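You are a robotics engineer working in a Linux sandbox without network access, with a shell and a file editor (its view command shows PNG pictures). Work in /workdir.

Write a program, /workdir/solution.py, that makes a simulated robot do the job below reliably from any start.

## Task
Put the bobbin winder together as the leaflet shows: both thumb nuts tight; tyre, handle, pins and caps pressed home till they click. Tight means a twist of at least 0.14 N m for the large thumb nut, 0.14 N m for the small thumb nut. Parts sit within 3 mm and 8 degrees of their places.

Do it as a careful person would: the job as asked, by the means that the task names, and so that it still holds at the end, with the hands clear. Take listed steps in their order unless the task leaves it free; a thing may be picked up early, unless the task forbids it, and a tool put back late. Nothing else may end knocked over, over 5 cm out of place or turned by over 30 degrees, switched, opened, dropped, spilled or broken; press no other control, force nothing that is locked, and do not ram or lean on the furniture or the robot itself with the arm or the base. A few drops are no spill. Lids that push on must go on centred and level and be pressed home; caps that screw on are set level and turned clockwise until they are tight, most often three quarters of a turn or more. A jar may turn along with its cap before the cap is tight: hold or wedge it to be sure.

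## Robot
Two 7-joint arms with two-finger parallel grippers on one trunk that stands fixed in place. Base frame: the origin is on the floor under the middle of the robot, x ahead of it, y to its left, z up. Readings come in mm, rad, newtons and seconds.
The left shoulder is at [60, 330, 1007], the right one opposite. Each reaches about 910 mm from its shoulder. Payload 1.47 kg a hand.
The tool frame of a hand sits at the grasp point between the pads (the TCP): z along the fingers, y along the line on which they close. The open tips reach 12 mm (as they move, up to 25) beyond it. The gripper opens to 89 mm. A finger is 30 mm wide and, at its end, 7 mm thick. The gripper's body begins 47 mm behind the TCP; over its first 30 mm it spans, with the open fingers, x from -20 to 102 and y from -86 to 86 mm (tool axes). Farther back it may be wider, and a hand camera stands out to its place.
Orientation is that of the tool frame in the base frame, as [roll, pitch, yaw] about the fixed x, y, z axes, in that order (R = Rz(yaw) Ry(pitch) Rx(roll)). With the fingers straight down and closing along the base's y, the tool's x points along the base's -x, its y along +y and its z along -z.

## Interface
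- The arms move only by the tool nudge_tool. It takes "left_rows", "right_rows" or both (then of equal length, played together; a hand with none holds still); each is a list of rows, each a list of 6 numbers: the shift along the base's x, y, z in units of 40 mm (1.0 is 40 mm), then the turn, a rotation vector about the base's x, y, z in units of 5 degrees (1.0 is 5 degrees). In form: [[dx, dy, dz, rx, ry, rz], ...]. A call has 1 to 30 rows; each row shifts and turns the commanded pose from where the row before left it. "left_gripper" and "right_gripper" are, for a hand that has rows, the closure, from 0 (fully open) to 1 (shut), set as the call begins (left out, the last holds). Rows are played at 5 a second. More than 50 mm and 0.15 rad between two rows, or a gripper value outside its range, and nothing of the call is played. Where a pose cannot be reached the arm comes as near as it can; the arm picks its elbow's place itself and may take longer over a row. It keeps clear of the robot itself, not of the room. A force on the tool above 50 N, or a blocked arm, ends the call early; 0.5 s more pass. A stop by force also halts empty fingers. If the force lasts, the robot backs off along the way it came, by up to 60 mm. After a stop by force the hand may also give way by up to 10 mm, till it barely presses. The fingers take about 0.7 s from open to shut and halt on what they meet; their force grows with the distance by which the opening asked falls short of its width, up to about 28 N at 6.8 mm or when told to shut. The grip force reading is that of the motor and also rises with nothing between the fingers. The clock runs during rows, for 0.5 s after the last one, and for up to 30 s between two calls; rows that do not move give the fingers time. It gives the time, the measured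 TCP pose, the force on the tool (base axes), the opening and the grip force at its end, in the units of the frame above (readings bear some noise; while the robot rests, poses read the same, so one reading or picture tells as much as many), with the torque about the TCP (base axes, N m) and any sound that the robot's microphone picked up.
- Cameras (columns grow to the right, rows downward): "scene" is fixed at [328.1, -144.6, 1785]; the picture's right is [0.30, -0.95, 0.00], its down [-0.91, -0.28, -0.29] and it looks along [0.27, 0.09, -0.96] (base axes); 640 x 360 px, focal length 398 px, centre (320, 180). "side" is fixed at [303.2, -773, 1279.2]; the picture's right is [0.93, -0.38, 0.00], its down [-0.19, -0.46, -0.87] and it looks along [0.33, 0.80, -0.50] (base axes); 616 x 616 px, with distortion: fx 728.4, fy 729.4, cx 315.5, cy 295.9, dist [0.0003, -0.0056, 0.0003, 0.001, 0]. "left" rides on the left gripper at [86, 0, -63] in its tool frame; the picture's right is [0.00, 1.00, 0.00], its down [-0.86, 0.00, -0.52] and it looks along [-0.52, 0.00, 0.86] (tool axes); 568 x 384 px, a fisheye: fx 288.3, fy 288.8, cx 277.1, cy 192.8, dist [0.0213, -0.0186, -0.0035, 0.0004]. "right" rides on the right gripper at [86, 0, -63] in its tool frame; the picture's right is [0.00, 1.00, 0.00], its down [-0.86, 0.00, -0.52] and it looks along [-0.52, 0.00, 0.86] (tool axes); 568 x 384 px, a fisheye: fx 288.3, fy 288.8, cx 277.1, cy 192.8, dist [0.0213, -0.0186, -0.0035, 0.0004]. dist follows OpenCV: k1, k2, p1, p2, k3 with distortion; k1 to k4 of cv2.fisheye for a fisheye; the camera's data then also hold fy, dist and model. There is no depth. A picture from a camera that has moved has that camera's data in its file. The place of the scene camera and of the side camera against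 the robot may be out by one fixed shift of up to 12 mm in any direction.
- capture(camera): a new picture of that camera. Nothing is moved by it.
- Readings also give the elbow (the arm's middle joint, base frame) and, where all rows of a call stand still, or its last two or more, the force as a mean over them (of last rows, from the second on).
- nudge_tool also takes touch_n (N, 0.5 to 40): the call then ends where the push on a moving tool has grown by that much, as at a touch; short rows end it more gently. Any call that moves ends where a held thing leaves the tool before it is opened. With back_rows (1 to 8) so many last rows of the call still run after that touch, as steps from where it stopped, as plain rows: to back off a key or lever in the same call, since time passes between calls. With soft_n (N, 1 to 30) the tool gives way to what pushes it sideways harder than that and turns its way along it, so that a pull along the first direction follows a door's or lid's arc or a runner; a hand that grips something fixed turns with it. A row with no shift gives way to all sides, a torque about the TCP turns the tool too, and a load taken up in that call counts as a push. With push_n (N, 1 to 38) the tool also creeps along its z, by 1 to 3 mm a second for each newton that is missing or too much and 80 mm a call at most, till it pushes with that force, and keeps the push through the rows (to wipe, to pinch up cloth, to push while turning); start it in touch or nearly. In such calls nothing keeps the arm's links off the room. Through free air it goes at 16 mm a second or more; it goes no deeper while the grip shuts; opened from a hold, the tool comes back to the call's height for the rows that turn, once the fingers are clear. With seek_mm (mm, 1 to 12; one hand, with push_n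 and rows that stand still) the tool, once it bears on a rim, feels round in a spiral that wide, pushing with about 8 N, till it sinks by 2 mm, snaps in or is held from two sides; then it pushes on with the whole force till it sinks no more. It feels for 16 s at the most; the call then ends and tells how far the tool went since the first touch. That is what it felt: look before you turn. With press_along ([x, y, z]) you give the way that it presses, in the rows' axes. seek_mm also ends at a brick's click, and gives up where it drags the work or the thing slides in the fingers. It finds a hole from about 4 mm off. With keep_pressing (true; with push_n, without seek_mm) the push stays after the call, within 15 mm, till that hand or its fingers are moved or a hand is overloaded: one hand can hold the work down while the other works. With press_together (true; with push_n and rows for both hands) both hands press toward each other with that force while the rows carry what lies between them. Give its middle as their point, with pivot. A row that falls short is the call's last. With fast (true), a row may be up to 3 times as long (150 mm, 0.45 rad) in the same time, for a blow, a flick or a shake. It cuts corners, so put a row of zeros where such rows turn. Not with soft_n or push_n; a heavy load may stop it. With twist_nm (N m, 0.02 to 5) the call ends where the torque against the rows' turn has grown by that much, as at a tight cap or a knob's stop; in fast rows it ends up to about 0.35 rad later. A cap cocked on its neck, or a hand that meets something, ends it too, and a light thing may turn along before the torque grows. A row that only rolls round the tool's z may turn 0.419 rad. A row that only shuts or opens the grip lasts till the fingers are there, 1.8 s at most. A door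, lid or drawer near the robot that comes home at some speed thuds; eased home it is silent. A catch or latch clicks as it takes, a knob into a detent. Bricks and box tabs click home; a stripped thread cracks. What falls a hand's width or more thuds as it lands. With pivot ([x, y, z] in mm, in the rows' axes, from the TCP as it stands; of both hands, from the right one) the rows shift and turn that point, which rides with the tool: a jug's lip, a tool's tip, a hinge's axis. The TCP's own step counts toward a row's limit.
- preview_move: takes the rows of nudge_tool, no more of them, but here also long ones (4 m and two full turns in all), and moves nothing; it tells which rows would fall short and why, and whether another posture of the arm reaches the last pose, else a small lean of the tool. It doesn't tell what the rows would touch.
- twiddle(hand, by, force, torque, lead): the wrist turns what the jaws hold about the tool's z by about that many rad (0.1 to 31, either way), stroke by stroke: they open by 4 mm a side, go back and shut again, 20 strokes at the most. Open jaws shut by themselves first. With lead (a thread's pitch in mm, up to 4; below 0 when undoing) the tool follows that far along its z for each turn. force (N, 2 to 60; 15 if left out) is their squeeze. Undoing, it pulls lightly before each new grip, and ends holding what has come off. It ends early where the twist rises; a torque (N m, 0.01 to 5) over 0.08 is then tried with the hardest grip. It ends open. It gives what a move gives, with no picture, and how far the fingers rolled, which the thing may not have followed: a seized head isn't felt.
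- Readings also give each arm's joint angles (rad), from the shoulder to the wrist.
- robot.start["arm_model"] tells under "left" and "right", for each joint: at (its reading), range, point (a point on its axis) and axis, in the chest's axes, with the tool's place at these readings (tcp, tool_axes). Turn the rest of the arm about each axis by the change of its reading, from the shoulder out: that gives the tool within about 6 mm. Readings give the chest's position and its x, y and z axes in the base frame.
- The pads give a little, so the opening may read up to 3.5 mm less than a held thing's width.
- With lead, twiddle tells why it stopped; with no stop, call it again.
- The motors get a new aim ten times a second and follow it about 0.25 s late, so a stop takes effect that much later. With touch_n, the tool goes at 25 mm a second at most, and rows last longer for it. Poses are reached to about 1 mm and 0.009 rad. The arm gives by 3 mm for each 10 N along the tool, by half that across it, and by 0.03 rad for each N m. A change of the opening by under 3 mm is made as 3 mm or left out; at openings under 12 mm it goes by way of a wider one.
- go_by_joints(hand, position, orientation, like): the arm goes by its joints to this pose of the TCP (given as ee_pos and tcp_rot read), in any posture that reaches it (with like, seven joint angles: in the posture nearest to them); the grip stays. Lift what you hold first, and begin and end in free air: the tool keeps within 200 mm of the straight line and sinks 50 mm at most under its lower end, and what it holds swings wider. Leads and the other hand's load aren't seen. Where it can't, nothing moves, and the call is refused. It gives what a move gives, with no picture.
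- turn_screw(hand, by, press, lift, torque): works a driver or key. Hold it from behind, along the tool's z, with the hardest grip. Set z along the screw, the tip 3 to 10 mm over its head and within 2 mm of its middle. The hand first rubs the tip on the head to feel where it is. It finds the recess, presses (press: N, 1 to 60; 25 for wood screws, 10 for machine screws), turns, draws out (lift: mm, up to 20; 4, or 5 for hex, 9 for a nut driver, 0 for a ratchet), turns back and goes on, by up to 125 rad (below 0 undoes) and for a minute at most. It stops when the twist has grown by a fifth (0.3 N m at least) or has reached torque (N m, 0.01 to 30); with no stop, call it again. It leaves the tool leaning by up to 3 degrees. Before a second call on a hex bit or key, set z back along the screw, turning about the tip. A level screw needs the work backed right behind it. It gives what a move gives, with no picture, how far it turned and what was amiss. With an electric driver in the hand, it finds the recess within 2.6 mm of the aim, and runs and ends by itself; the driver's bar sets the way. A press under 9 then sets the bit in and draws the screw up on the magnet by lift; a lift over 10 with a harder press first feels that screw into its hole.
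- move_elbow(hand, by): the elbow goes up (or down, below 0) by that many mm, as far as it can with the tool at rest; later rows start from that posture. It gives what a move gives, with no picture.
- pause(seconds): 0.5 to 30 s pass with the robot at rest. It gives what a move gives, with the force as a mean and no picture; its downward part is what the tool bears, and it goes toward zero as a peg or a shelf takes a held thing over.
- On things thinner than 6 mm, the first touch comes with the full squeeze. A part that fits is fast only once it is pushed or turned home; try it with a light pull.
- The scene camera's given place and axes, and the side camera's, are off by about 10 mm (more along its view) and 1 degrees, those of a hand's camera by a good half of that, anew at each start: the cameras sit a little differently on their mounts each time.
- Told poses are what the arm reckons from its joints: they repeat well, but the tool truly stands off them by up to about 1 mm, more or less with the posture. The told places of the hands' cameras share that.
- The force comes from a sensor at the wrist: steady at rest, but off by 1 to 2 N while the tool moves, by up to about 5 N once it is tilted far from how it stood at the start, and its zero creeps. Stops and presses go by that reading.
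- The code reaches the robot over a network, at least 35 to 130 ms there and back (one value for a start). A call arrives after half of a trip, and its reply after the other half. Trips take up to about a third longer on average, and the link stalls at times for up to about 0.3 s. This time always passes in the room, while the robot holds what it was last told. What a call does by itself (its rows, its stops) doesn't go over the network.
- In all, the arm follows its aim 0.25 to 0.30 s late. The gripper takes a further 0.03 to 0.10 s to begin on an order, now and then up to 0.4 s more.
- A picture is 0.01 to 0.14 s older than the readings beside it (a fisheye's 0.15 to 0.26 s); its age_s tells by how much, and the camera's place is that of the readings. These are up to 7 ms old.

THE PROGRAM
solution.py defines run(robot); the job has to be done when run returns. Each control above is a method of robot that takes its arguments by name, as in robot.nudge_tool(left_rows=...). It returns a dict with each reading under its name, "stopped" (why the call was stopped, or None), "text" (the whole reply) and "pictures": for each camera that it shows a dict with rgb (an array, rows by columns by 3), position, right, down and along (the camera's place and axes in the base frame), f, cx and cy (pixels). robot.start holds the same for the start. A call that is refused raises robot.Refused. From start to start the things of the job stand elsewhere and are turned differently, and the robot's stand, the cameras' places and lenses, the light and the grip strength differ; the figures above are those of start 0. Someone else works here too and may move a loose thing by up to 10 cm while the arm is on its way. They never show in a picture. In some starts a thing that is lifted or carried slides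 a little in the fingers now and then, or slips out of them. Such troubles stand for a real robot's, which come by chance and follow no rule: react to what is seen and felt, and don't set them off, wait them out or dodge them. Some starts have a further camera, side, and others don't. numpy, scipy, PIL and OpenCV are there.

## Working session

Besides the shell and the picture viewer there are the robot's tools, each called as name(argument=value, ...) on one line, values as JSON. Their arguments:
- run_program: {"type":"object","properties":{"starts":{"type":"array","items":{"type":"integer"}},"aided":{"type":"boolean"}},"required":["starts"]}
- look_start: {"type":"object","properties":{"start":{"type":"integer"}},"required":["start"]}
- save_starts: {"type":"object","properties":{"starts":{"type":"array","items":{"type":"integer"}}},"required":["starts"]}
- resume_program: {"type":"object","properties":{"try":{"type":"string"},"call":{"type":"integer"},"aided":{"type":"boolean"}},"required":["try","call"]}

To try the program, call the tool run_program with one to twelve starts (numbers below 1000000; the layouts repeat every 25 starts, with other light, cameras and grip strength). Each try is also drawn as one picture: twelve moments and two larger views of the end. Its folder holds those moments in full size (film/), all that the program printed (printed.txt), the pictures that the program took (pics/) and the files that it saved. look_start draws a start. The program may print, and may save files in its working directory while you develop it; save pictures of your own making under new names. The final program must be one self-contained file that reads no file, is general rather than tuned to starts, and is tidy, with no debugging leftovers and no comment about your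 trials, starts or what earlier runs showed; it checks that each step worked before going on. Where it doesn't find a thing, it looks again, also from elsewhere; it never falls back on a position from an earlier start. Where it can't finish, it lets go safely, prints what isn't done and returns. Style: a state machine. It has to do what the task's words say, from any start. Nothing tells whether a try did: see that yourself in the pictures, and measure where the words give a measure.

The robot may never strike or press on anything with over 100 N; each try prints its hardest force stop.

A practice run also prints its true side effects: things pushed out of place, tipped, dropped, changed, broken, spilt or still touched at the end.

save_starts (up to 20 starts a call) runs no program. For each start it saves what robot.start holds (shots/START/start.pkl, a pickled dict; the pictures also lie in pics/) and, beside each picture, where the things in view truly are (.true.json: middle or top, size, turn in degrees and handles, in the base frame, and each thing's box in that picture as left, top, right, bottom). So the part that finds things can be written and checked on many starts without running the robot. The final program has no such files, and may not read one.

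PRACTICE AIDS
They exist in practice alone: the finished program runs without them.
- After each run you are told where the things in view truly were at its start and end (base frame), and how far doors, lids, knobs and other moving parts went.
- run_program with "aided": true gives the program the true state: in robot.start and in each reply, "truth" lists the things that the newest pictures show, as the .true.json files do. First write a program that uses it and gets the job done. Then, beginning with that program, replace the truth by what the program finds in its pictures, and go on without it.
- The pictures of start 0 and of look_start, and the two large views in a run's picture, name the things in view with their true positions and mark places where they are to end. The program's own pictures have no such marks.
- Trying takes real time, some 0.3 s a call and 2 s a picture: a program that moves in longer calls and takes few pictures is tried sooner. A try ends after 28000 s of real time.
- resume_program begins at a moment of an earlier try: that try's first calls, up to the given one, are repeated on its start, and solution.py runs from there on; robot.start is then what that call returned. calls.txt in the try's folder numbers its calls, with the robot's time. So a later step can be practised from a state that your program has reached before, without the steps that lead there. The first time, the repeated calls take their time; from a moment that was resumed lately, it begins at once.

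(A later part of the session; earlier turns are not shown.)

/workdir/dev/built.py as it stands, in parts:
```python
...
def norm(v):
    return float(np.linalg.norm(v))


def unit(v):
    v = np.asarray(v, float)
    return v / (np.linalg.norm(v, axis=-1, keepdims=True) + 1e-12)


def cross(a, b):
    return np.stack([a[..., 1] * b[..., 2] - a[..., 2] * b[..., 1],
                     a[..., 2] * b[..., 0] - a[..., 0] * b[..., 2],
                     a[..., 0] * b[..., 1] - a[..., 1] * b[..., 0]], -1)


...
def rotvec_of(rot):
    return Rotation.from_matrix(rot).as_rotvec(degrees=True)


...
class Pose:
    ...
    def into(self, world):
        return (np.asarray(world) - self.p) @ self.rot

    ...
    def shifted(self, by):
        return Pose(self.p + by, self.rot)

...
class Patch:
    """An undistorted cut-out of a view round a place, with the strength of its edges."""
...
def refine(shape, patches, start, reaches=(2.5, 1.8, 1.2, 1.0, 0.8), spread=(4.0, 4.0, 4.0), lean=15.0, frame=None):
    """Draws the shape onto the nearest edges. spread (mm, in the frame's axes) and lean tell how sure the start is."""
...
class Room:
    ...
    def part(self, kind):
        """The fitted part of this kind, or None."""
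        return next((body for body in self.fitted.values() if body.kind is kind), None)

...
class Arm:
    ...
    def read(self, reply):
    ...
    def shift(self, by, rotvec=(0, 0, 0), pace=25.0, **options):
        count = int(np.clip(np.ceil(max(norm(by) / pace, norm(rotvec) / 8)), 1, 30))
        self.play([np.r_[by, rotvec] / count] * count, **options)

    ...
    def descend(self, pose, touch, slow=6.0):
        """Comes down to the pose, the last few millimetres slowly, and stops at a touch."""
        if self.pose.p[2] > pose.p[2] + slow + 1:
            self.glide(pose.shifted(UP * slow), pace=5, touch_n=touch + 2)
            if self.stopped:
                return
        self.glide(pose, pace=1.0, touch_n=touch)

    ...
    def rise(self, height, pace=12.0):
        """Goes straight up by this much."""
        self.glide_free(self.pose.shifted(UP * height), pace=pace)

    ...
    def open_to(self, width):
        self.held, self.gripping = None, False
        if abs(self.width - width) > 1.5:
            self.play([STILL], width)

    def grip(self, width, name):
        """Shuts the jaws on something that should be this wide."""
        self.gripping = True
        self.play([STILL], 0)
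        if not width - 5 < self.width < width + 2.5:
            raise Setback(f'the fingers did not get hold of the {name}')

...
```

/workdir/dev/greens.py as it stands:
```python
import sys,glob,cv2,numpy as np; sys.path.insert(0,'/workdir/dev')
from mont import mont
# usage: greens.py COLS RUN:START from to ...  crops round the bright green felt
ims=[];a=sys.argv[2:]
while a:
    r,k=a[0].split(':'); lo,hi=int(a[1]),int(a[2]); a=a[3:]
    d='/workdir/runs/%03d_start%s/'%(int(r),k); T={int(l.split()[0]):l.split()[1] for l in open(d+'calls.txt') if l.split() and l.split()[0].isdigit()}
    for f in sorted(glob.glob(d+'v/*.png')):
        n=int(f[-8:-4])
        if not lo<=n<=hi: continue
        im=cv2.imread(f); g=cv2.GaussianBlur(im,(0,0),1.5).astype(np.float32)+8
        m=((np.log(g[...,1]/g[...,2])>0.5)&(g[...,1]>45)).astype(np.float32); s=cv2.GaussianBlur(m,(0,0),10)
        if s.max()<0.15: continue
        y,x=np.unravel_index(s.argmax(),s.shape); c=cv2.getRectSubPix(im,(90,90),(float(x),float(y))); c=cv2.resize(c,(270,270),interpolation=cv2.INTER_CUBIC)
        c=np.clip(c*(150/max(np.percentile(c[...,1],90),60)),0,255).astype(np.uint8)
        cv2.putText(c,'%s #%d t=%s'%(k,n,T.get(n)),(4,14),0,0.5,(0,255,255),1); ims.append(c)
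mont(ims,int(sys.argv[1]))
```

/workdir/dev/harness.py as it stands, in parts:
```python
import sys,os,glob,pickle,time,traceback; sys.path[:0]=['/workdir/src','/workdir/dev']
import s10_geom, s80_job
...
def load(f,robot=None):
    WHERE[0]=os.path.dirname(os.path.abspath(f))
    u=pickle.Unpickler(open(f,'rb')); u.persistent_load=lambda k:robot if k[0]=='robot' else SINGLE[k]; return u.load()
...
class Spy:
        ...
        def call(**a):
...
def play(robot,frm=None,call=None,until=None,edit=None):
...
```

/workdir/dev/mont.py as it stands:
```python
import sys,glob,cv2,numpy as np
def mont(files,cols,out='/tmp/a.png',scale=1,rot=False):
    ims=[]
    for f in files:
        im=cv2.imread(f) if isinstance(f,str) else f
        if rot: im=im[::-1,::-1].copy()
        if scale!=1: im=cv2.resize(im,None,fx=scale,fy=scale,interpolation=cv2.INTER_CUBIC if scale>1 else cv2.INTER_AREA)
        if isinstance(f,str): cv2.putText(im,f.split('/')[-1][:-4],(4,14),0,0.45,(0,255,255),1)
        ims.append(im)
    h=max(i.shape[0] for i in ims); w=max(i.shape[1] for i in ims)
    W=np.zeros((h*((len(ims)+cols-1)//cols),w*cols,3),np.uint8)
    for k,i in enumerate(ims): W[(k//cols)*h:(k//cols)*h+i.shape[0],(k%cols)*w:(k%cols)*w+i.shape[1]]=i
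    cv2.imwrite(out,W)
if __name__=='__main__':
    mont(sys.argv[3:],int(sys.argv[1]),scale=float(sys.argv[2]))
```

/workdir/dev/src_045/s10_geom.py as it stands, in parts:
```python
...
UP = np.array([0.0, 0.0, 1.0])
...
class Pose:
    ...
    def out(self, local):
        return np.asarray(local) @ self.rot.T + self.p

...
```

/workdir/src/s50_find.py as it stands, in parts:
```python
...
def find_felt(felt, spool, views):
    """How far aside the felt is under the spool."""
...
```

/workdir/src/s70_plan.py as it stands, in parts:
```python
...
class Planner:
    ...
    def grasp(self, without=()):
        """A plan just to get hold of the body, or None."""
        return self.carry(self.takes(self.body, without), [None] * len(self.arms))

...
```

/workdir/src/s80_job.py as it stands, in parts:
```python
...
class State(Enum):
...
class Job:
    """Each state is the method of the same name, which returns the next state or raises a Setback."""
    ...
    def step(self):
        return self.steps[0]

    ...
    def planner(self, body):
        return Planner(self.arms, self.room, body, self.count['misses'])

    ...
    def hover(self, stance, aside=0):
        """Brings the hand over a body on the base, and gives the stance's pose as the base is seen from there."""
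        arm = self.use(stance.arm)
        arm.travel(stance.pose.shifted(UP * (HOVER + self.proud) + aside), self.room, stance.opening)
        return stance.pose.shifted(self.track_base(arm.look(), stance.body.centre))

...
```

```bash
cd /workdir; head -90 runs/058_start96/out.txt | cut -c1-200; python dev/greens.py 6 58:96 1505 1700
```

```text
VERIFY #1505 cotton spool t=0 cpu=0
    #1507 tcp [ 27.8  93.2 135.6] F [0.4 0.3 0.3] w 0.0  
   base 56 [736.14  90.58 755.52] 0.15
   on post [(-0.1, 1, 0.54, 0.7), (-0.1, 1, 0.54, 0.7)]
   tip [-2.73 -0.78 -0.05] 0.29
   felt [(2.2, 0.11, -15, 0.24), (9.5, 0.57, 21, 0.66)]
CENTRE_FELT #1515 cotton spool t=2073 cpu=1
  felt [-8.16 -4.9  -0.  ] [l l5 to43 y0 top o42 c2.5] [ 0.5  -0.87  0.  ]
   base 51 [735.96  90.45 755.52] 0.15
    #1525 tcp [17.1 84.  49.2] F [0.4 0.3 0.1] w 42.0 {'touch_n': 6} 
    #1526 tcp [16.7 84.4 44.4] F [0.4 0.2 0.2] w 42.0 {'touch_n': 4} 
    #1527 tcp [16.6 84.2 44.6] F [ 1.  -0.6  0.2] w 33.9  
    #1530 tcp [16.7 84.2 44.6] F [-2.1  0.   1.1] w 33.9 {'touch_n': 8} 
    #1531 tcp [17.  84.3 44.7] F [-6.1 -1.2  1.7] w 33.9 {'touch_n': 8} 
    #1532 tcp [17.2 84.3 44.9] F [-8.8 -0.8  2.9] w 33.9 {'touch_n': 8} 
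    #1533 tcp [17.8 85.  45.4] F [-10.3  -1.7   3.4] w 33.9 {'touch_n': 8} 
    #1534 tcp [18.2 85.1 45.6] F [-14.5  -1.2   5.9] w 33.9 {'touch_n': 8} 
    #1535 tcp [19.1 85.1 45.9] F [-14.2  -2.3   6.1] w 33.9 {'touch_n': 8} 
VERIFY #1540 cotton spool t=2101 cpu=2
    #1542 tcp [ 19.   85.1 163.2] F [0.4 0.1 0. ] w 0.0  
   base 73 [736.48  91.34 755.52] -0.03
   on post [(0.6, 1, 0.3, 0.65), (0.9, 1, 0.33, 0.65)]
   tip [ 3.24 -1.24 -0.09] 0.25
   felt [(2.6, 0.16, -10, 0.66), (8.5, 0.42, 11, 0.61)]
CENTRE_FELT #1554 cotton spool t=2116 cpu=3
  felt [-7.41 -4.08  0.  ] [l l5 to35 y0 top o42 c2.6] [ 0.38 -0.92  0.  ]
   base 52 [736.45  90.87 755.52] -0.04
    #1562 tcp [20.8 88.  48.9] F [0.4 0.3 0.1] w 42.0 {'touch_n': 6} 
    #1563 tcp [20.7 87.6 44.8] F [0.6 0.2 0.1] w 42.0 {'touch_n': 4} 
    #1564 tcp [21.2 86.9 44.9] F [ 1.1 -1.5  1.3] w 33.6  
    #1567 tcp [21.3 87.  44.9] F [-4.7 -2.5  3.1] w 33.6 {'touch_n': 8} 
    #1568 tcp [21.4 86.9 44.9] F [-5.8 -1.8  3.8] w 33.6 {'touch_n': 8} 
    #1569 tcp [21.5 87.  44.9] F [-7.6 -2.6  4. ] w 33.6 {'touch_n': 8} 
    #1570 tcp [21.7 86.9 45. ] F [-10.8  -2.3   5.2] w 33.6 {'touch_n': 8} 
    #1571 tcp [21.6 87.  45.1] F [-13.3  -2.4   5.9] w 33.6 {'touch_n': 8} 
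    #1572 tcp [21.9 87.1 45.1] F [-15.8  -3.    7.3] w 33.6 {'touch_n': 8} 
VERIFY #1577 cotton spool t=2141 cpu=3
    #1579 tcp [ 21.8  87.1 164.1] F [ 0.4  0.2 -0.1] w 0.0  
   base 57 [736.46  90.79 755.52] -0.12
   on post [(-0.4, 1, 0.26, 0.68), (1.2, 1, 0.37, 0.7)]
   tip [2.74 0.9  0.03] 0.25
   felt [(3.5, 0.19, -7, 0.63), (6.8, 0.41, 9, 0.62)]
CENTRE_FELT #1587 cotton spool t=2152 cpu=4
  felt [-5.65 -3.86  0.  ] [l l10 to42 y0 top o42 c3.4] [ 0.5  -0.87  0.  ]
   base 47 [736.54  90.73 755.52] -0.12
    #1597 tcp [22.4 86.  46.7] F [0.4 0.1 0.2] w 41.2 {'touch_n': 6} 
    #1598 tcp [22.4 87.2 40.8] F [0.3 0.1 0.2] w 41.2 {'touch_n': 4} 
    #1599 tcp [22.1 87.1 40.7] F [ 0.   0.7 -0.1] w 33.9  
    #1602 tcp [22.1 87.  40.7] F [-2.5  0.9  1.1] w 33.9 {'touch_n': 8} 
    #1603 tcp [22.2 87.1 40.7] F [-3.9 -1.5  1.3] w 33.9 {'touch_n': 8} 
    #1604 tcp [22.3 87.1 40.7] F [-6.4 -0.8  1.9] w 33.9 {'touch_n': 8} 
    #1605 tcp [22.5 87.2 40.8] F [-8.7 -1.1  2.6] w 33.9 {'touch_n': 8} 
    #1606 tcp [22.8 87.2 40.9] F [-11.1  -1.3   3.6] w 33.9 {'touch_n': 8} 
    #1607 tcp [22.9 87.2 40.9] F [-14.   -0.9   4.3] w 33.9 {'touch_n': 8} 
VERIFY #1612 cotton spool t=2182 cpu=5
    #1614 tcp [ 23.5  86.8 164.7] F [0.4 0.1 0. ] w 0.0  
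   base 58 [736.73  90.78 755.52] -0.2
   on post [(-0.9, 1, 0.26, 0.67), (1.5, 0, 0.38, 0.7)]
   tip [2.95 0.32 0.17] 0.29
   felt [(2.7, 0.17, -10, 0.52), (8.7, 0.39, 7, 0.54)]
CENTRE_FELT #1622 cotton spool t=2193 cpu=6
  felt [-7.14 -5.02 -0.  ] [l l10 to43 y0 top o42 c3.4] [ 0.5  -0.87  0.  ]
   base 47 [736.77  90.8  755.52] -0.2
    #1632 tcp [17.  83.6 45.1] F [ 0.3  0.4 -0.3] w 42.0 {'touch_n': 6} 
    #1633 tcp [16.6 84.1 40.2] F [0.3 0.  0.2] w 42.0 {'touch_n': 4} 
    #1634 tcp [16.3 84.  40.1] F [-0.9 -0.8  0.1] w 33.9  
    #1637 tcp [16.4 83.9 40.1] F [-4.6 -1.   0.7] w 33.9 {'touch_n': 8} 
    #1638 tcp [16.5 84.  40.1] F [-7.7 -0.8  2.1] w 33.9 {'touch_n': 8} 
    #1639 tcp [16.8 84.2 40.2] F [-8.8 -1.3  2.5] w 33.9 {'touch_n': 8} 
    #1640 tcp [17.  84.1 40.2] F [-12.4  -1.3   3.3] w 33.9 {'touch_n': 8} 
    #1641 tcp [17.5 84.2 40.4] F [-13.9  -1.8   3.7] w 33.9 {'touch_n': 8} 
    #1642 tcp [18.8 84.3 40.3] F [-12.9  -2.5   4.4] w 33.9 {'touch_n': 8} 
VERIFY #1647 cotton spool t=2222 cpu=7
    #1649 tcp [ 18.6  83.9 163.9] F [ 0.3  0.  -0.3] w 0.0  
   base 57 [737.3   90.89 755.52] -0.49
   on post [(-0.7, 1, 0.25, 0.66), (2.1, 0, 0.35, 0.68)]
   tip [ 1.13 -2.22 -0.02] 0.21
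   felt [(2.5, 0.22, -6, 0.51), (8.1, 0.38, 7, 0.52)]
Fitted: cotton spool
INSPECT #1657 bobbin cap t=2235 cpu=7
    #1661 tcp [-332.4 -573.6  266.9] F [-1.1  1.2 -1.1] w 0.0  
   seen bobbin cap [ 671.3 -159.6  755.3] moved [-0.2  0.1  0.2] tilt 0 hd 91 m 0.72 c 0.54 bobbin_cap:50
PLAN #1672 bobbin cap t=2255 cpu=8
PICK #1672 bobbin cap t=2255 cpu=8
  carry 3.2 grip 1.4 [r l25 to60 y0 top o24 c1.0] [r l25 to-2 y0 top o24 c0.8]
   hover [ 0.02 -0.08 -0.02] 0.66 37
    #1682 tcp [ -64.3 -252.9   28.2] F [-0.9  1.5 -0.9] w 24.1 {'touch_n': 6} 
    #1683 tcp [ -63.8 -254.2   21.8] F [-1.1  1.1 -1.1] w 24.1 {'touch_n': 4} 
    #1684 tcp [ -64.9 -253.3   21.8] F [-1.1  1.3 -0.9] w 16.0  
FIT #1685 bobbin cap t=2274 cpu=9
```

View /tmp/a.png

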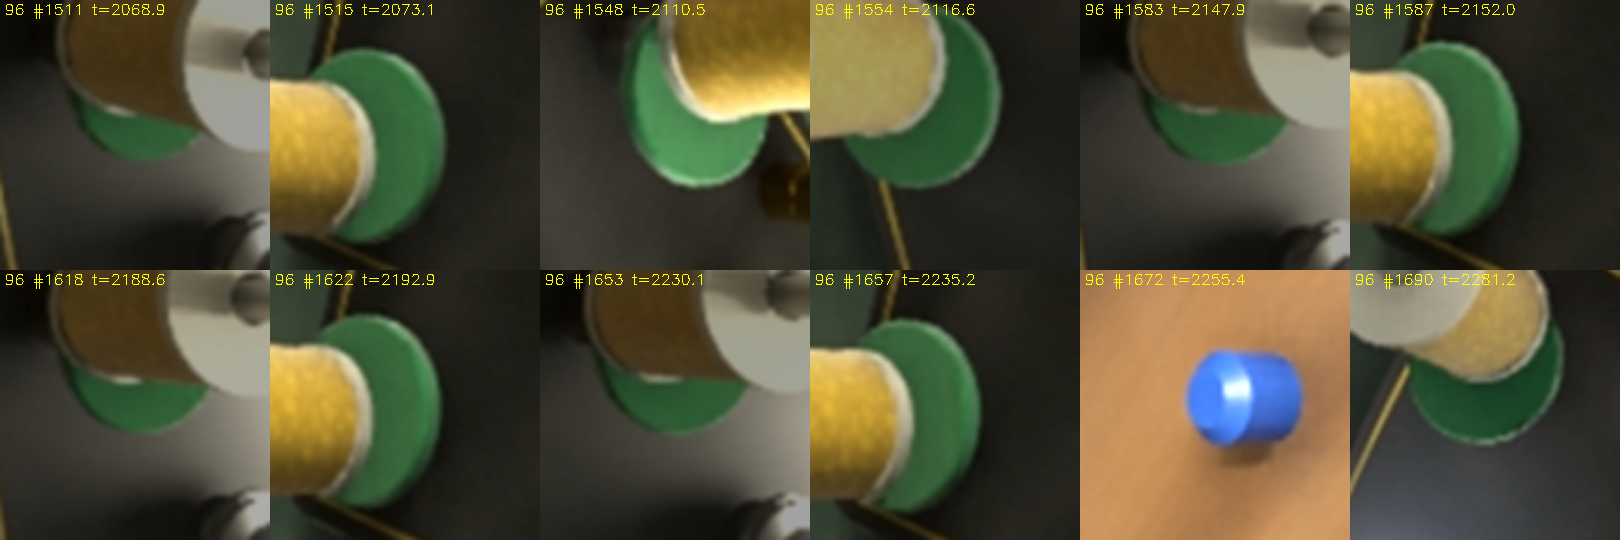

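```bash
cd /workdir && cat > solution.py <<'E'
import sys; sys.path.insert(0,'/workdir/dev')
from harness import *
def centre_felt(self):
    felt = self.room.part(FELT)
    plan = self.planner(replace(felt, centre=felt.centre + self.felt_shift)).grasp([felt])
    self.proud = 0.0
    pose, arm = self.hover(plan.take), self.arm
    arm.descend(pose, 4)
    arm.grip(plan.take.grip.width, FELT.name)
    p0=arm.pose; d=unit(self.felt_shift); loc=arm.pose.into(felt.centre+self.felt_shift)
    def rep(t): print('  >>',t,'moved',(arm.pose.out(loc)-p0.out(loc)).round(1),'along %.1f'%((arm.pose.out(loc)-p0.out(loc))@d),'F',arm.force,'T',arm.torque,'rot',rotvec_of(arm.pose.rot@p0.rot.T).round(1))
    for i in range(10):
        arm.shift(UP*1.5,pace=1); rep('up')
        if norm(arm.force)>9: break
    for k in range(i+1): arm.shift(-UP*1.5,pace=1); rep('down')
    for a in (8,8,-8,-8,-8,-8,8,8):
        arm.shift(np.zeros(3),[0,0,a],pivot=(felt.centre-arm.pose.p).tolist()); rep('twist')
    for i in range(12):
        arm.shift(d*1.5,pace=1); rep('out')
        if norm(arm.force)>13: break
    arm.open_to(plan.take.opening)
    arm.rise(HOVER)
    return State.VERIFY
Job.centre_felt=centre_felt
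def run(robot): play(robot,frm=(57,96),call=1505,until=lambda job,s: job.count['draws']>1 or job.step.kind is not SPOOL)
E
```

```text
(no output)
```

resume_program(try="057_start96", call=1505)

```text
start 96: the program ran to its end; ended at 2216 s after 147 calls; force stops 0; side effects: none; picture: runs/059_start96/film.png
truly, at the start (base frame, mm): brass spacer middle [648.0, -29.0, 745.0], turned 114.0 degrees; brass spacer middle [623.0, -108.0, 753.0], turned -75.0 degrees; bobbin spindle middle [565.0, -10.0, 761.0], turned -18.0 degrees; brass bobbin middle [807.0, -332.0, 746.0], turned -83.0 degrees; drive wheel middle [864.0, -201.0, 757.0], turned 140.0 degrees; tension disc middle [615.0, 265.0, 758.0], turned -83.0 degrees; tension disc middle [607.0, 325.0, 758.0], turned -83.0 degrees; tension spring middle [632.0, 16.0, 746.0], turned -143.0 degrees; felt pad middle [687.0, 290.0, 758.0], turned -83.0 degrees; cotton spool middle [772.0, 371.0, 769.0], turned -83.0 degrees; rubber tyre middle [721.0, -116.0, 752.0], turned 83.0 degrees; bobbin cap middle [672.0, -160.0, 755.0], turned -90.0 degrees; large thumb nut middle [630.0, -348.0, 747.0], turned 161.0 degrees; crank handle middle [523.0, 115.0, 748.0], turned 68.0 degrees; small thumb nut middle [607.0, 104.0, 746.0], turned -168.0 degrees; spool pin middle [707.0, 239.0, 751.0], turned -44.0 degrees
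truly, at the end (base frame, mm): brass spacer middle [733.0, 90.0, 761.0], turned 118.0 degrees; bobbin spindle middle [733.0, 91.0, 787.0], turned -1.0 degrees; brass bobbin middle [733.0, 92.0, 793.0], turned -51.0 degrees; drive wheel middle [735.0, 31.0, 779.0], turned -86.0 degrees; tension disc middle [699.0, 147.0, 773.0], turned -14.0 degrees; tension disc middle [699.0, 147.0, 768.0], turned -57.0 degrees; tension spring middle [700.0, 147.0, 782.0], turned -66.0 degrees; felt pad middle [749.0, 178.0, 780.0], turned -97.0 degrees; cotton spool middle [756.0, 181.0, 804.0], turned -97.0 degrees; rubber tyre middle [733.0, 91.0, 773.0], turned 105.0 degrees; bobbin cap middle [672.0, -160.0, 755.0], turned -90.0 degrees; large thumb nut middle [735.0, 30.0, 797.0], turned -167.0 degrees; crank handle middle [737.0, -2.0, 796.0], turned -178.0 degrees; small thumb nut middle [699.0, 147.0, 794.0], turned 173.0 degrees; spool pin middle [757.0, 182.0, 796.0], turned 136.0 degrees; spool cap middle [678.0, 359.0, 754.0], turned -83.0 degrees
```

```bash
cd /workdir; grep -v '^    #' runs/059_start96/out.txt | cut -c1-200
```

```text
VERIFY #1505 cotton spool t=0 cpu=0
   base 57 [736.14  90.58 755.52] 0.15
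   on post [(-0.1, 1, 0.54, 0.71), (-0.1, 1, 0.54, 0.71)]
   tip [-2.77 -0.8  -0.02] 0.30
   felt [(2.3, 0.1, -16, 0.24), (9.5, 0.56, 20, 0.66)]
CENTRE_FELT #1515 cotton spool t=2073 cpu=1
   base 52 [735.97  90.47 755.52] 0.16
  >> up moved [0. 0. 0.] along 0.0 F [ 2.2 -0.5 -3.3] T [-0.15  0.02 -0.03] rot [0. 0. 0.]
  >> up moved [-0.   0.1  0.1] along -0.0 F [ 2.8 -0.5 -6.2] T [-0.12  0.05 -0.05] rot [-0.1  0.1 -0. ]
  >> up moved [-0.   0.1  0.3] along -0.0 F [ 3.6 -0.1 -9.5] T [-0.01  0.03 -0.03] rot [-0.1  0.1 -0.1]
  >> down moved [-0.   0.2  0.6] along -0.1 F [ 1.2 -0.2 -7.2] T [-0.18  0.13 -0.04] rot [-0.1  0.1 -0. ]
  >> down moved [0.1 0.1 0.8] along -0.1 F [-0.4  0.4 -4.1] T [-0.1   0.14 -0.01] rot [-0.1  0.1 -0. ]
  >> down moved [0.1 0.1 0.8] along -0.1 F [-1.7  0.5  0.9] T [-0.04  0.12  0.  ] rot [0. 0. 0.]
  >> twist moved [ 1.  -0.9  0.6] along -0.4 F [-0.9 -0.9  1.5] T [-0.08  0.07 -0.02] rot [0.1 0.1 7.9]
  >> twist moved [ 1.9 -1.9  0.4] along -0.7 F [-0.1 -1.2  0.4] T [-0.06  0.06 -0.05] rot [-0.  0. 16.]
  >> twist moved [ 0.8 -0.8  0.4] along -0.3 F [ 0.7 -0.1  0.3] T [-0.14  0.03  0.02] rot [-0.1 -0.   8.2]
  >> twist moved [-0.1  0.   0.3] along 0.0 F [0.3 0.4 0.5] T [-0.14  0.05  0.02] rot [ 0.1 -0.1  0.1]
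  >> twist moved [-0.7  1.6  0.2] along -0.2 F [-0.1  0.4  0.1] T [-0.02  0.07  0.05] rot [ 0.2  0.1 -7.8]
  >> twist moved [-1.3  2.7  0.2] along -0.2 F [ 0.4 -0.2  0.8] T [-0.06  0.06  0.04] rot [  0.2  -0.2 -16.1]
  >> twist moved [-0.7  0.9  0.2] along 0.1 F [-1.9  0.   0.6] T [-0.05  0.12 -0.07] rot [ 0.3 -0.1 -8.2]
  >> twist moved [ 0.1 -0.1  0.4] along -0.0 F [-1.7 -0.6 -0.1] T [-0.08  0.07 -0.02] rot [ 0.2 -0.  -0.2]
  >> out moved [-0.  -0.1  0.4] along 0.1 F [2.6 0.1 0. ] T [-0.13 -0.05  0.01] rot [ 0.1 -0.2 -0.3]
  >> out moved [-0.8 -0.3  0.2] along 0.8 F [4.9 0.6 0.2] T [-0.13  0.01 -0.03] rot [ 0.3 -0.5 -0.2]
  >> out moved [-1.4 -0.4 -0. ] along 1.4 F [6.1 0.9 0.3] T [-0.05 -0.01 -0.02] rot [ 0.3 -0.4 -0.2]
  >> out moved [-1.7 -0.5 -0.1] along 1.7 F [7.2 1.6 0.3] T [-0.05 -0.05 -0.04] rot [ 0.3 -0.6 -0.2]
  >> out moved [-1.8 -0.5 -0.1] along 1.8 F [9.2 1.6 0.2] T [-0.05 -0.13 -0.04] rot [ 0.4 -0.8 -0.2]
  >> out moved [-3.2 -0.4  0.1] along 2.9 F [10.3  2.3  0.2] T [-0.04 -0.16 -0.01] rot [ 0.4 -1.   0. ]
  >> out moved [-4.5  0.1 -0.2] along 3.8 F [10.1  3.4  0.3] T [-0.01 -0.16  0.01] rot [ 0.5 -0.9  0.2]
  >> out moved [-5.7 -0.1 -0.1] along 4.9 F [9.6 4.2 0.2] T [ 0.02 -0.17  0.01] rot [ 0.6 -0.8  0.2]
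  >> out moved [-6.7 -0.1  0. ] along 5.8 F [9.9 4.9 0.1] T [ 0.05 -0.14  0.02] rot [ 0.7 -0.8  0.2]
  >> out moved [-7.2  0.1  0. ] along 6.1 F [9.8 5.6 0.1] T [ 0.09 -0.13  0.02] rot [ 0.8 -0.8  0.4]
  >> out moved [-9.1  0.   0. ] along 7.8 F [9.2 6.  0.2] T [ 0.08 -0.07  0.05] rot [ 0.9 -0.7  0.4]
  >> out moved [-9.2 -0.   0. ] along 7.9 F [10.2  6.4  0.3] T [ 0.12 -0.08  0.01] rot [ 0.9 -0.8  0.4]
VERIFY #1556 cotton spool t=2118 cpu=2
   base 56 [735.97  90.47 755.52] 0.16
   on post [(1.0, 1, 0.12, 0.78), (12.4, 1, 0.14, 0.8)]
SURVEY #1566 cotton spool t=2128 cpu=3
   find spool cap [677. 359. 753.] tilt 0 spool_cap:53
   find bobbin cap [ 672. -160.  755.] tilt 0 bobbin_cap:41
   find cotton spool [968. 310. 766.] tilt 85 cotton_spool:6
INSPECT #1652 cotton spool t=2216 cpu=20
Fitted: cotton spool
INSPECT #1652 bobbin cap t=2216 cpu=20
END t=2216 cpu=20
```

```bash
cd /workdir && cat > solution.py <<'E'
import sys; sys.path.insert(0,'/workdir/dev')
from harness import *
def centre_felt(self):
    felt = self.room.part(FELT)
    plan = self.planner(replace(felt, centre=felt.centre + self.felt_shift)).grasp([felt])
    self.proud = 0.0
    pose, arm = self.hover(plan.take), self.arm
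    arm.descend(pose, 4); zero=arm.force
    arm.grip(plan.take.grip.width, FELT.name)
    p0=arm.pose; d=unit(self.felt_shift); loc=arm.pose.into(felt.centre+self.felt_shift); dl=arm.pose.rot.T@d
    def rep(t): print('  >>',t,'off',(arm.pose.out(loc)-felt.centre).round(1),'%.1f'%norm((arm.pose.out(loc)-felt.centre)[:2]),'F',arm.force,'T',arm.torque,'rot',rotvec_of(arm.pose.rot@p0.rot.T).round(1))
    for a in [0,0,0,15]+[-30,30]*10+[-15]:
        want=6*(arm.pose.rot@dl); move=0.5*(arm.force-zero-want)
        arm.shift(move,[0,0,a],pivot=(felt.centre-arm.pose.p).tolist()); rep('twist')
        if norm((arm.pose.out(loc)-felt.centre)[:2])<1: break
    arm.open_to(plan.take.opening)
    arm.rise(HOVER)
    return State.VERIFY
Job.centre_felt=centre_felt
def run(robot): play(robot,frm=(57,96),call=1505,until=lambda job,s: job.count['draws']>1 or job.step.kind is not SPOOL or s is State.SURVEY)
E
```

```text
(no output)
```

resume_program(try="057_start96", call=1505)

```text
start 96: the program ran to its end; ended at 2135 s after 59 calls; force stops 0; side effects: none; picture: runs/060_start96/film.png
truly, at the start (base frame, mm): brass spacer middle [648.0, -29.0, 745.0], turned 114.0 degrees; brass spacer middle [623.0, -108.0, 753.0], turned -75.0 degrees; bobbin spindle middle [565.0, -10.0, 761.0], turned -18.0 degrees; brass bobbin middle [807.0, -332.0, 746.0], turned -83.0 degrees; drive wheel middle [864.0, -201.0, 757.0], turned 140.0 degrees; tension disc middle [615.0, 265.0, 758.0], turned -83.0 degrees; tension disc middle [607.0, 325.0, 758.0], turned -83.0 degrees; tension spring middle [632.0, 16.0, 746.0], turned -143.0 degrees; felt pad middle [687.0, 290.0, 758.0], turned -83.0 degrees; cotton spool middle [772.0, 371.0, 769.0],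 turned -83.0 degrees; rubber tyre middle [721.0, -116.0, 752.0], turned 83.0 degrees; bobbin cap middle [672.0, -160.0, 755.0], turned -90.0 degrees; large thumb nut middle [630.0, -348.0, 747.0], turned 161.0 degrees; crank handle middle [523.0, 115.0, 748.0], turned 68.0 degrees; small thumb nut middle [607.0, 104.0, 746.0], turned -168.0 degrees; spool pin middle [707.0, 239.0, 751.0], turned -44.0 degrees
truly, at the end (base frame, mm): brass spacer middle [737.0, 90.0, 761.0], turned 116.0 degrees; bobbin spindle middle [737.0, 91.0, 787.0], turned -3.0 degrees; brass bobbin middle [737.0, 92.0, 793.0], turned -54.0 degrees; drive wheel middle [737.0, 31.0, 779.0], turned -88.0 degrees; tension disc middle [704.0, 148.0, 773.0], turned -16.0 degrees; tension disc middle [705.0, 148.0, 768.0], turned -59.0 degrees; tension spring middle [706.0, 148.0, 782.0], turned -68.0 degrees; felt pad middle [760.0, 178.0, 784.0], turned -98.0 degrees; cotton spool middle [770.0, 184.0, 806.0], turned -96.0 degrees; rubber tyre middle [737.0, 91.0, 773.0], turned 103.0 degrees; bobbin cap middle [672.0, -160.0, 755.0], turned -90.0 degrees; large thumb nut middle [737.0, 30.0, 797.0], turned -169.0 degrees; crank handle middle [738.0, -2.0, 796.0], turned 180.0 degrees; small thumb nut middle [705.0, 148.0, 794.0], turned 171.0 degrees; spool pin middle [770.0, 184.0, 798.0], turned 134.0 degrees; spool cap middle [678.0, 359.0, 754.0], turned -83.0 degrees
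```

```bash
cd /workdir; grep -v '^    #' runs/060_start96/out.txt | cut -c1-200
```

```text
VERIFY #1505 cotton spool t=0 cpu=0
   base 58 [735.94  90.6  755.52] 0.15
   on post [(-0.1, 1, 0.51, 0.7), (-0.1, 1, 0.51, 0.7)]
   tip [0.59 0.01 0.03] 0.29
   felt [(1.3, 0.08, -18, 0.42), (9.4, 0.55, 19, 0.66)]
CENTRE_FELT #1515 cotton spool t=2073 cpu=1
   base 49 [735.8   90.48 755.52] 0.15
  >> twist off [-8.  -4.9  0.1] 9.4 F [-6.  -1.2  2.2] T [-0.11  0.21 -0.02] rot [-0.2  0.4  0. ]
  >> twist off [-8.  -4.7  0.1] 9.3 F [-2.6 -1.7  0.5] T [-0.04  0.16 -0.02] rot [-0.2  0.3  0. ]
  >> twist off [-7.9 -4.6  0.2] 9.2 F [-4.2 -2.8  0.6] T [-0.22  0.21 -0.03] rot [-0.3  0.4 -0.1]
  >> twist off [-5.9 -6.2  0.8] 8.6 F [-6.2 -2.5  1.2] T [-0.17  0.17  0.  ] rot [-0.1  0.6 14.8]
  >> twist off [-8.4 -1.7  0.8] 8.6 F [-2.2 -2.  -0.8] T [-0.11  0.12 -0.01] rot [ -0.5   0.2 -14.9]
  >> twist off [-5.9 -5.8  0.9] 8.2 F [-2.9 -2.7 -0.2] T [-0.25  0.08 -0.01] rot [-0.3  0.1 14.9]
  >> twist off [-7.9 -1.8  1.1] 8.2 F [-5.8 -1.8  1.5] T [-0.02  0.12 -0.02] rot [ -0.4   0.3 -14.6]
  >> twist off [-5.5 -5.7  1.3] 7.9 F [-5.4 -2.8  1.4] T [-0.02  0.26 -0.04] rot [-0.6  0.5 14.9]
  >> twist off [-7.7 -1.8  1.5] 7.9 F [-2.1 -3.6 -1. ] T [-0.19  0.11 -0.03] rot [ -0.7  -0.1 -14.8]
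  >> twist off [-5.5 -5.4  1.8] 7.7 F [-6.9 -2.1  1.7] T [-0.08  0.26 -0.03] rot [-0.3  0.4 14.8]
  >> twist off [-7.5 -1.8  1.9] 7.7 F [-1.  -3.8 -1.9] T [-0.4   0.08  0.01] rot [ -0.4   0.2 -14.9]
  >> twist off [-5.1 -5.2  2.2] 7.3 F [-7.7 -1.5  1. ] T [-0.02  0.26 -0.04] rot [-0.1  0.6 14.9]
  >> twist off [-7.4 -1.8  2.1] 7.6 F [-3.  -2.  -0.4] T [-0.04  0.06 -0.01] rot [ -0.3  -0.1 -14.9]
  >> twist off [-5.2 -5.3  2.2] 7.5 F [-4.8 -2.1  0.7] T [-0.18  0.18 -0.02] rot [-0.2  0.3 15. ]
  >> twist off [-7.3 -1.8  2.3] 7.5 F [-5.1 -2.8  0.9] T [-0.04  0.1  -0.04] rot [ -0.7   0.4 -14.8]
  >> twist off [-5.4 -5.1  2.6] 7.4 F [-3.9 -2.8  0.8] T [-0.13  0.15 -0.06] rot [-0.5  0.4 14.9]
  >> twist off [-7.2 -1.7  2.7] 7.4 F [-3.3 -2.5 -0.5] T [-0.15  0.16 -0.01] rot [ -0.6   0.3 -14.9]
  >> twist off [-5.1 -5.1  3. ] 7.2 F [-6.2 -2.3  1.5] T [-0.12  0.24 -0.01] rot [-0.4  0.5 15. ]
  >> twist off [-7.  -1.5  3. ] 7.2 F [-1.8 -3.  -1.5] T [-0.15  0.01  0.  ] rot [ -0.5  -0.1 -15.1]
  >> twist off [-5.  -5.1  3.5] 7.1 F [-7.  -1.7  1.4] T [ 0.01  0.34 -0.02] rot [-0.   0.4 15. ]
  >> twist off [-6.8 -1.7  3.4] 7.1 F [-3.1 -3.   0.9] T [-0.23  0.12 -0.02] rot [ -0.4  -0.1 -14.8]
  >> twist off [-5.  -4.8  3.7] 6.9 F [-5.9 -2.7  0.4] T [-0.07  0.19 -0.02] rot [-0.1  0.5 14.9]
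  >> twist off [-6.9 -1.5  3.8] 7.0 F [-5.1 -3.4  0.9] T [-0.41  0.18  0.04] rot [ -0.6   0.3 -14.9]
  >> twist off [-5.1 -5.   4. ] 7.1 F [-3.3 -3.   0.1] T [-0.05  0.23 -0.03] rot [-0.   0.4 14.9]
  >> twist off [-6.3 -3.6  4. ] 7.2 F [-3.3 -3.   0.3] T [-0.34  0.13  0.01] rot [-0.5 -0.   0.1]
VERIFY #1554 cotton spool t=2124 cpu=2
   base 57 [735.93  90.52 755.52] 0.14
   on post [(1.0, 1, 0.24, 0.66), (4.8, 1, 0.31, 0.69)]
   tip [-0.62 -2.77  0.02] 0.21
   felt [(2.3, 0.21, -6, 0.51), (5.4, 0.28, 0, 0.59)]
CENTRE_FELT #1564 cotton spool t=2135 cpu=3
END t=2135 cpu=3
```

```bash
cd /workdir && cat > solution.py <<'E'
import sys; sys.path.insert(0,'/workdir/dev')
from harness import *
def centre_felt(self):
    felt = self.room.part(FELT); d=unit(self.felt_shift); s=norm(self.felt_shift)
    side=12*cross(UP,d); side*=np.sign(side[1])
    plan = self.planner(replace(felt, centre=felt.centre + side)).grasp([felt])
    st=replace(plan.take,pose=plan.take.pose.shifted(-side+d*(s+2.7)/2),opening=30.9+s+8)
    print(st,st.pose.rot[:,1],d)
    self.proud = 0.0
    pose, arm = self.hover(st), self.arm
    arm.descend(pose, 4); zero=arm.force; p0=arm.pose
    def rep(t): print('  >>',t,'moved',(arm.pose.p-p0.p).round(1),'w',arm.width,'F',arm.force,'T',arm.torque,arm.stopped)
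    arm.play([STILL],0); rep('shut')
    for i in range(6):
        arm.shift(0.4*(arm.force-zero)); rep('wait')
    arm.call('pause',seconds=10); rep('pause')
    for i in range(4):
        if arm.width>35:
            arm.call('twiddle',hand=arm.side,by=0.1*(-1)**i,force=60); rep('twiddle')
            arm.play([STILL],0); rep('shut')
            arm.shift(0.4*(arm.force-zero)); rep('wait')
    arm.open_to(st.opening)
    arm.rise(HOVER)
    return State.VERIFY
Job.centre_felt=centre_felt
def run(robot): play(robot,frm=(57,96),call=1505,until=lambda job,s: job.count['draws']>1 or job.step.kind is not SPOOL or s is State.SURVEY)
E
```

```text
(no output)
```

resume_program(try="057_start96", call=1505)

```text
start 96: the program ran to its end; ended at 2138 s after 54 calls; force stops 0; side effects: none; picture: runs/061_start96/film.png
truly, at the start (base frame, mm): brass spacer middle [648.0, -29.0, 745.0], turned 114.0 degrees; brass spacer middle [623.0, -108.0, 753.0], turned -75.0 degrees; bobbin spindle middle [565.0, -10.0, 761.0], turned -18.0 degrees; brass bobbin middle [807.0, -332.0, 746.0], turned -83.0 degrees; drive wheel middle [864.0, -201.0, 757.0], turned 140.0 degrees; tension disc middle [615.0, 265.0, 758.0], turned -83.0 degrees; tension disc middle [607.0, 325.0, 758.0], turned -83.0 degrees; tension spring middle [632.0, 16.0, 746.0], turned -143.0 degrees; felt pad middle [687.0, 290.0, 758.0], turned -83.0 degrees; cotton spool middle [772.0, 371.0, 769.0], turned -83.0 degrees; rubber tyre middle [721.0, -116.0, 752.0], turned 83.0 degrees; bobbin cap middle [672.0, -160.0, 755.0], turned -90.0 degrees; large thumb nut middle [630.0, -348.0, 747.0], turned 161.0 degrees; crank handle middle [523.0, 115.0, 748.0], turned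 68.0 degrees; small thumb nut middle [607.0, 104.0, 746.0], turned -168.0 degrees; spool pin middle [707.0, 239.0, 751.0], turned -44.0 degrees
truly, at the end (base frame, mm): brass spacer middle [737.0, 90.0, 761.0], turned 116.0 degrees; bobbin spindle middle [737.0, 91.0, 787.0], turned -3.0 degrees; brass bobbin middle [737.0, 91.0, 793.0], turned -53.0 degrees; drive wheel middle [737.0, 31.0, 779.0], turned -88.0 degrees; tension disc middle [704.0, 148.0, 773.0], turned -16.0 degrees; tension disc middle [705.0, 148.0, 768.0], turned -59.0 degrees; tension spring middle [706.0, 148.0, 782.0], turned -68.0 degrees; felt pad middle [758.0, 177.0, 780.0], turned -96.0 degrees; cotton spool middle [764.0, 181.0, 803.0], turned -97.0 degrees; rubber tyre middle [737.0, 91.0, 773.0], turned 103.0 degrees; bobbin cap middle [672.0, -160.0, 755.0], turned -90.0 degrees; large thumb nut middle [737.0, 30.0, 797.0], turned -169.0 degrees; crank handle middle [738.0, -2.0, 796.0], turned 180.0 degrees; small thumb nut middle [705.0, 148.0, 794.0], turned 171.0 degrees; spool pin middle [765.0, 181.0, 796.0], turned 136.0 degrees; spool cap middle [678.0, 359.0, 754.0], turned -83.0 degrees
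```

```bash
cd /workdir; cat runs/061_start96/out.txt | cut -c1-240
```

```text
VERIFY #1505 cotton spool t=0 cpu=0
    #1507 tcp [ 27.1  93.3 136.1] F [0.4 0.4 0.3] w 0.0  
   base 58 [735.94  90.62 755.52] 0.15
   on post [(-0.0, 1, 0.5, 0.71), (-0.0, 1, 0.5, 0.71)]
   tip [ 0.6  -0.03  0.03] 0.30
   felt [(1.4, 0.1, -16, 0.41), (9.4, 0.58, 21, 0.65)]
CENTRE_FELT #1515 cotton spool t=2072 cpu=1
[l l10 to-48 y0 top o48 c2.4] [-0.87 -0.5   0.  ] [-0.86 -0.51 -0.  ]
   base 58 [735.73  90.44 755.52] 0.12
    #1524 tcp [23.  91.4 45.6] F [0.3 0.5 0.4] w 47.9 {'touch_n': 6} 
    #1525 tcp [23.7 91.3 40.7] F [0.5 0.4 0.5] w 47.9 {'touch_n': 4} 
    #1526 tcp [23.2 90.7 41. ] F [-0.7 -0.4  1.3] w 38.1  
  >> shut moved [-0.5 -0.6  0.3] w 38.1 F [-0.7 -0.4  1.3] T [-0.14  0.1  -0.02] None
  >> wait moved [-0.5 -0.5  0.3] w 38.1 F [-1.2 -0.7  1.4] T [-0.04  0.15 -0.03] None
  >> wait moved [-0.6 -0.6  0.3] w 38.1 F [ 0.6 -0.8  0.7] T [-0.06  0.07 -0.03] None
  >> wait moved [-0.8 -0.7  0.3] w 37.5 F [ 2.7  0.8 -0.7] T [-0.11 -0.05  0.  ] None
  >> wait moved [-0.7 -0.9  0.3] w 37.5 F [0.3 1.  0.7] T [-0.15  0.08 -0.05] None
  >> wait moved [-0.8 -0.9  0.2] w 37.5 F [ 0.9  0.1 -0.1] T [-0.06  0.1  -0.01] None
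  >> wait moved [-0.6 -1.   0.2] w 37.5 F [-2.7  0.6  1.4] T [-0.06  0.2  -0.04] None
  >> pause moved [-0.4 -1.1  0.3] w 37.5 F [-2.6 -0.2  1.1] T [ 0.02  0.26 -0.01] None
    #1534 twiddle fingers rolled: 0.0 strokes: 0 stopped: the jaws are shut, and hold nothing
  >> twiddle moved [-0.7 -1.1  0.3] w 37.5 F [-0.9  0.3  0.8] T [-0.16  0.11 -0.04] the jaws are shut, and hold nothing
    #1535 tcp [23.  90.2 41. ] F [0.  0.1 0.5] w 37.5  
  >> shut moved [-0.7 -1.1  0.3] w 37.5 F [0.  0.1 0.5] T [-0.17  0.08 -0.04] None
  >> wait moved [-0.8 -1.1  0.4] w 37.5 F [0.1 0.7 0.3] T [-0.06  0.11 -0.02] None
    #1537 twiddle fingers rolled: 0.0 strokes: 0 stopped: the jaws are shut, and hold nothing
  >> twiddle moved [-0.9 -1.1  0.4] w 37.5 F [0.4 0.3 0.4] T [-0.13  0.08 -0.03] the jaws are shut, and hold nothing
    #1538 tcp [22.8 90.2 41.1] F [-0.3  0.8  1.1] w 37.5  
  >> shut moved [-0.9 -1.1  0.4] w 37.5 F [-0.3  0.8  1.1] T [-0.09  0.11 -0.03] None
  >> wait moved [-0.9 -1.1  0.4] w 37.5 F [0.4 0.4 0.5] T [-0.16  0.08 -0.03] None
    #1540 twiddle fingers rolled: 0.0 strokes: 0 stopped: the jaws are shut, and hold nothing
  >> twiddle moved [-1.  -1.1  0.5] w 37.5 F [0.3 0.5 0.9] T [-0.11  0.11 -0.04] the jaws are shut, and hold nothing
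    #1541 tcp [22.7 90.2 41.2] F [0.  0.4 1.1] w 37.5  
  >> shut moved [-1.  -1.1  0.5] w 37.5 F [0.  0.4 1.1] T [-0.12  0.11 -0.03] None
  >> wait moved [-1.2 -1.2  0.7] w 37.5 F [0.2 0.3 0.6] T [-0.06  0.12 -0.02] None
    #1543 twiddle fingers rolled: 0.0 strokes: 0 stopped: the jaws are shut, and hold nothing
  >> twiddle moved [-1.2 -1.2  0.7] w 37.5 F [0.3 0.4 0.7] T [-0.07  0.09 -0.02] the jaws are shut, and hold nothing
    #1544 tcp [22.4 90.1 41.5] F [0.6 0.6 0.9] w 37.5  
  >> shut moved [-1.3 -1.2  0.8] w 37.5 F [0.6 0.6 0.9] T [-0.05  0.11 -0.03] None
  >> wait moved [-1.3 -1.2  0.8] w 37.5 F [-0.2  0.7  0.8] T [ 0.02  0.12 -0.01] None
VERIFY #1547 cotton spool t=2125 cpu=2
    #1549 tcp [ 22.4  89.9 165.8] F [0.7 0.5 0.2] w 0.0  
   base 68 [735.7   89.84 755.52] 0.11
   on post [(1.1, 0, 0.44, 0.71), (1.7, 1, 0.47, 0.72)]
   tip [-0.98 -0.55 -0.08] 0.27
   felt [(0.6, 0.13, -13, 0.27), (10.5, 0.43, 11, 0.6)]
CENTRE_FELT #1559 cotton spool t=2138 cpu=3
END t=2138 cpu=3
```

```bash
cd /workdir && cat > dev/feltscan.py <<'E'
import sys; sys.path.insert(0,'/workdir/dev')
from harness import *
for d in sorted(glob.glob('/workdir/runs/0*_start*/')):
    if not os.path.exists(d+'out.txt'): continue
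    txt=open(d+'out.txt').read(); out=[]
    vs=sorted(glob.glob(d+'ck/verify_*.pkl'))
    for name in ('felt pad','cotton spool','spool cap'):
        m=re.findall(r'VERIFY #(\d+) %s t=(\d+)'%name,txt)
        if not m: continue
        n,t=map(int,m[-1]); f=next((f for f in vs if int(f[-8:-4])>n),None)
        try:
            room,step,seat,views=load(f); felt=room.part(FELT)
            if name=='felt pad':
                patches=[Patch(v,felt.centre,felt.shape.size+10) for v in views]
                fit=refine(felt.shape,patches,Fit(felt.centre,UP),spread=(2,2,0.3),lean=1); s=fit.centre-felt.centre
            else: s=find_felt(felt,room.part(SPOOL),views)
            out.append('t%d %.1f'%(t,norm(s[:2])))
        except Exception as e: out.append('t%d ?'%t)
    if out: print(d.split('/')[-2],' | '.join(out))
E
python dev/feltscan.py > /tmp/fs.txt; wc -l /tmp/fs.txt; sed 's/_start/:/' /tmp/fs.txt | paste - - | column -t -s$'\t'
```

```text
81 /tmp/fs.txtbash: column: command not found
```

```bash
cd /workdir && sed 's/_start/:/; s/t[0-9][0-9]* //g; s/ | / /g' /tmp/fs.txt | paste - - - - -; ls -la dev/*felt* 2>/dev/null; grep -l find_felt dev/*.py | xargs grep -n "rundir\|runs/" | cut -c1-220
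```

```text
023:4 1.0 1.3 0.8	024:1 0.7 0.6 0.5	024:2 0.4 0.4 0.5	024:3 0.8 1.1 1.3	026:10 1.2 1.0 0.7
026:11 0.7 0.8 0.3	026:4 0.8 0.7 0.7	026:5 0.4 0.5 1.2	026:6 0.3 0.1 0.3	026:7 0.8 0.5 0.7
026:8 0.3 0.5 0.0	029:25 0.4 0.9 0.8	029:26 0.9 0.3 0.3	029:27 1.1 0.4 0.9	029:28 2.1 11.1 11.1
029:29 0.8 0.8 0.8	029:30 0.5 0.1 0.1	029:31 0.6 1.0 0.3	029:32 0.6 0.8 0.8	029:33 0.9 0.9 1.1
029:34 0.5 0.7 0.8	029:35 1.0 1.6 1.0	029:36 1.1 0.5 0.9	030:28 1.1	036:28 9.5 9.9
037:28 11.0	038:50 1.1 1.0 0.8	038:51 0.9 0.9 1.0	038:52 0.4 0.3 0.6	038:53 0.3 0.2 0.3
038:54 0.4 1.1 0.8	038:55 0.6 0.7 0.4	038:56 0.9 1.1 0.6	038:57 0.8 0.7 0.7	038:59 0.8 0.5 0.6
038:60 0.7 1.1 1.2	038:61 1.3 0.9 0.4	046:12 0.2 0.6 0.5	046:18 0.6 1.1 0.7	046:21 0.4 0.6 0.3
046:22 0.8 1.0	051:20 1.0 0.6 0.8	052:37 1.4 1.1 0.7	052:38 0.5 0.7 0.2	052:39 0.9 0.8 0.2
052:40 0.4 0.7 1.3	052:41 0.5 0.5 0.3	052:42 0.8 0.6 0.7	052:43 0.9 0.6 0.8	052:44 0.3 0.3 0.3
052:45 1.3 0.6 0.8	052:47 0.8 0.9 0.6	052:48 0.4 0.8 0.8	054:62 0.4 0.8 0.4	054:63 0.3 0.2 0.3
054:64 0.7 1.1 1.0	054:65 1.3 1.1 0.4	054:66 0.7 0.1 0.5	054:67 0.6 0.6 0.3	054:68 0.2 0.9 0.6
054:69 0.6 1.0 0.6	054:70 0.4 0.4 0.2	054:71 0.8 0.3 0.2	054:72 0.5	055:72 0.7 0.7
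057:87 0.6 0.7 0.4	057:88 0.7 0.8 0.2	057:89 0.6 0.6 0.6	057:90 0.7 11.7 11.7	057:91 0.8 0.8 1.2
057:92 0.3 0.1 0.1	057:93 1.1 0.5 0.6	057:94 0.5 0.5 0.7	057:95 0.8 0.4 0.3	057:96 1.0 9.5 10.0
057:97 0.7 1.1 0.5	057:98 0.4 0.3 0.7	058:96 8.1 10.3	059:96 9.2	060:96 5.4
061:96 10.5				
-rw-r--r-- 1 agent agent 1001 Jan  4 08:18 dev/feltscan.py
dev/feltscan.py:3:for d in sorted(glob.glob('/workdir/runs/0*_start*/')):
dev/t22.py:5:  for d in sorted(glob.glob('/workdir/runs/%03d_start*/'%int(run)),key=lambda s:int(s.split('start')[-1][:-1])):
```

```bash
cd /workdir && for r in 030 036 037; do echo == $r; tail -n +3 runs/${r}_start28/solution.py | cut -c1-220 | head -30; done; grep -n "felt pad\|cotton spool" runs/029_start28/out.txt | grep "#" | cut -c1-100
```

```text
== 030
def run(robot):
    do=Spy.do
    def doing(s,name,a):
        r=do(s,name,a)
        t=r.get('truth') or []
        t=t if isinstance(t,list) else sum(t.values(),[])
        print('      T',s.n+1,name,list(r.get('pictures',{})),[(x.get('name'),x.get('middle')) for x in t if isinstance(x,dict) and x.get('name') in ('felt pad','cotton spool','spool pin')])
        return r
    Spy.do=doing
    play(robot,frm=(29,28),call=1315,until=lambda job,state: state is State.INSPECT)
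== 036
def run(robot):
    def edit(job,state): job.pin_lean=job.felt_shift=np.zeros(3)
    play(robot,frm=(29,28),call=1333,edit=edit)
== 037
def run(robot):
    def edit(job,state): job.pin_lean=np.zeros(3); job.seated=job.felt_home; job.misfits=[]; job.redone=Counter(); job.flaws=[]
    play(robot,frm=(29,28),call=1333,edit=edit)
498:INSPECT #1147 felt pad t=1648 cpu=116
500:PLAN #1158 felt pad t=1660 cpu=117
501:PICK #1158 felt pad t=1660 cpu=117
507:FIT #1168 felt pad t=1675 cpu=118
536:VERIFY #1243 felt pad t=1766 cpu=119
560:INSPECT #1296 cotton spool t=1836 cpu=123
562:PLAN #1305 cotton spool t=1848 cpu=124
563:PICK #1305 cotton spool t=1848 cpu=125
569:FIT #1315 cotton spool t=1861 cpu=125
578:VERIFY #1333 cotton spool t=1884 cpu=125
```

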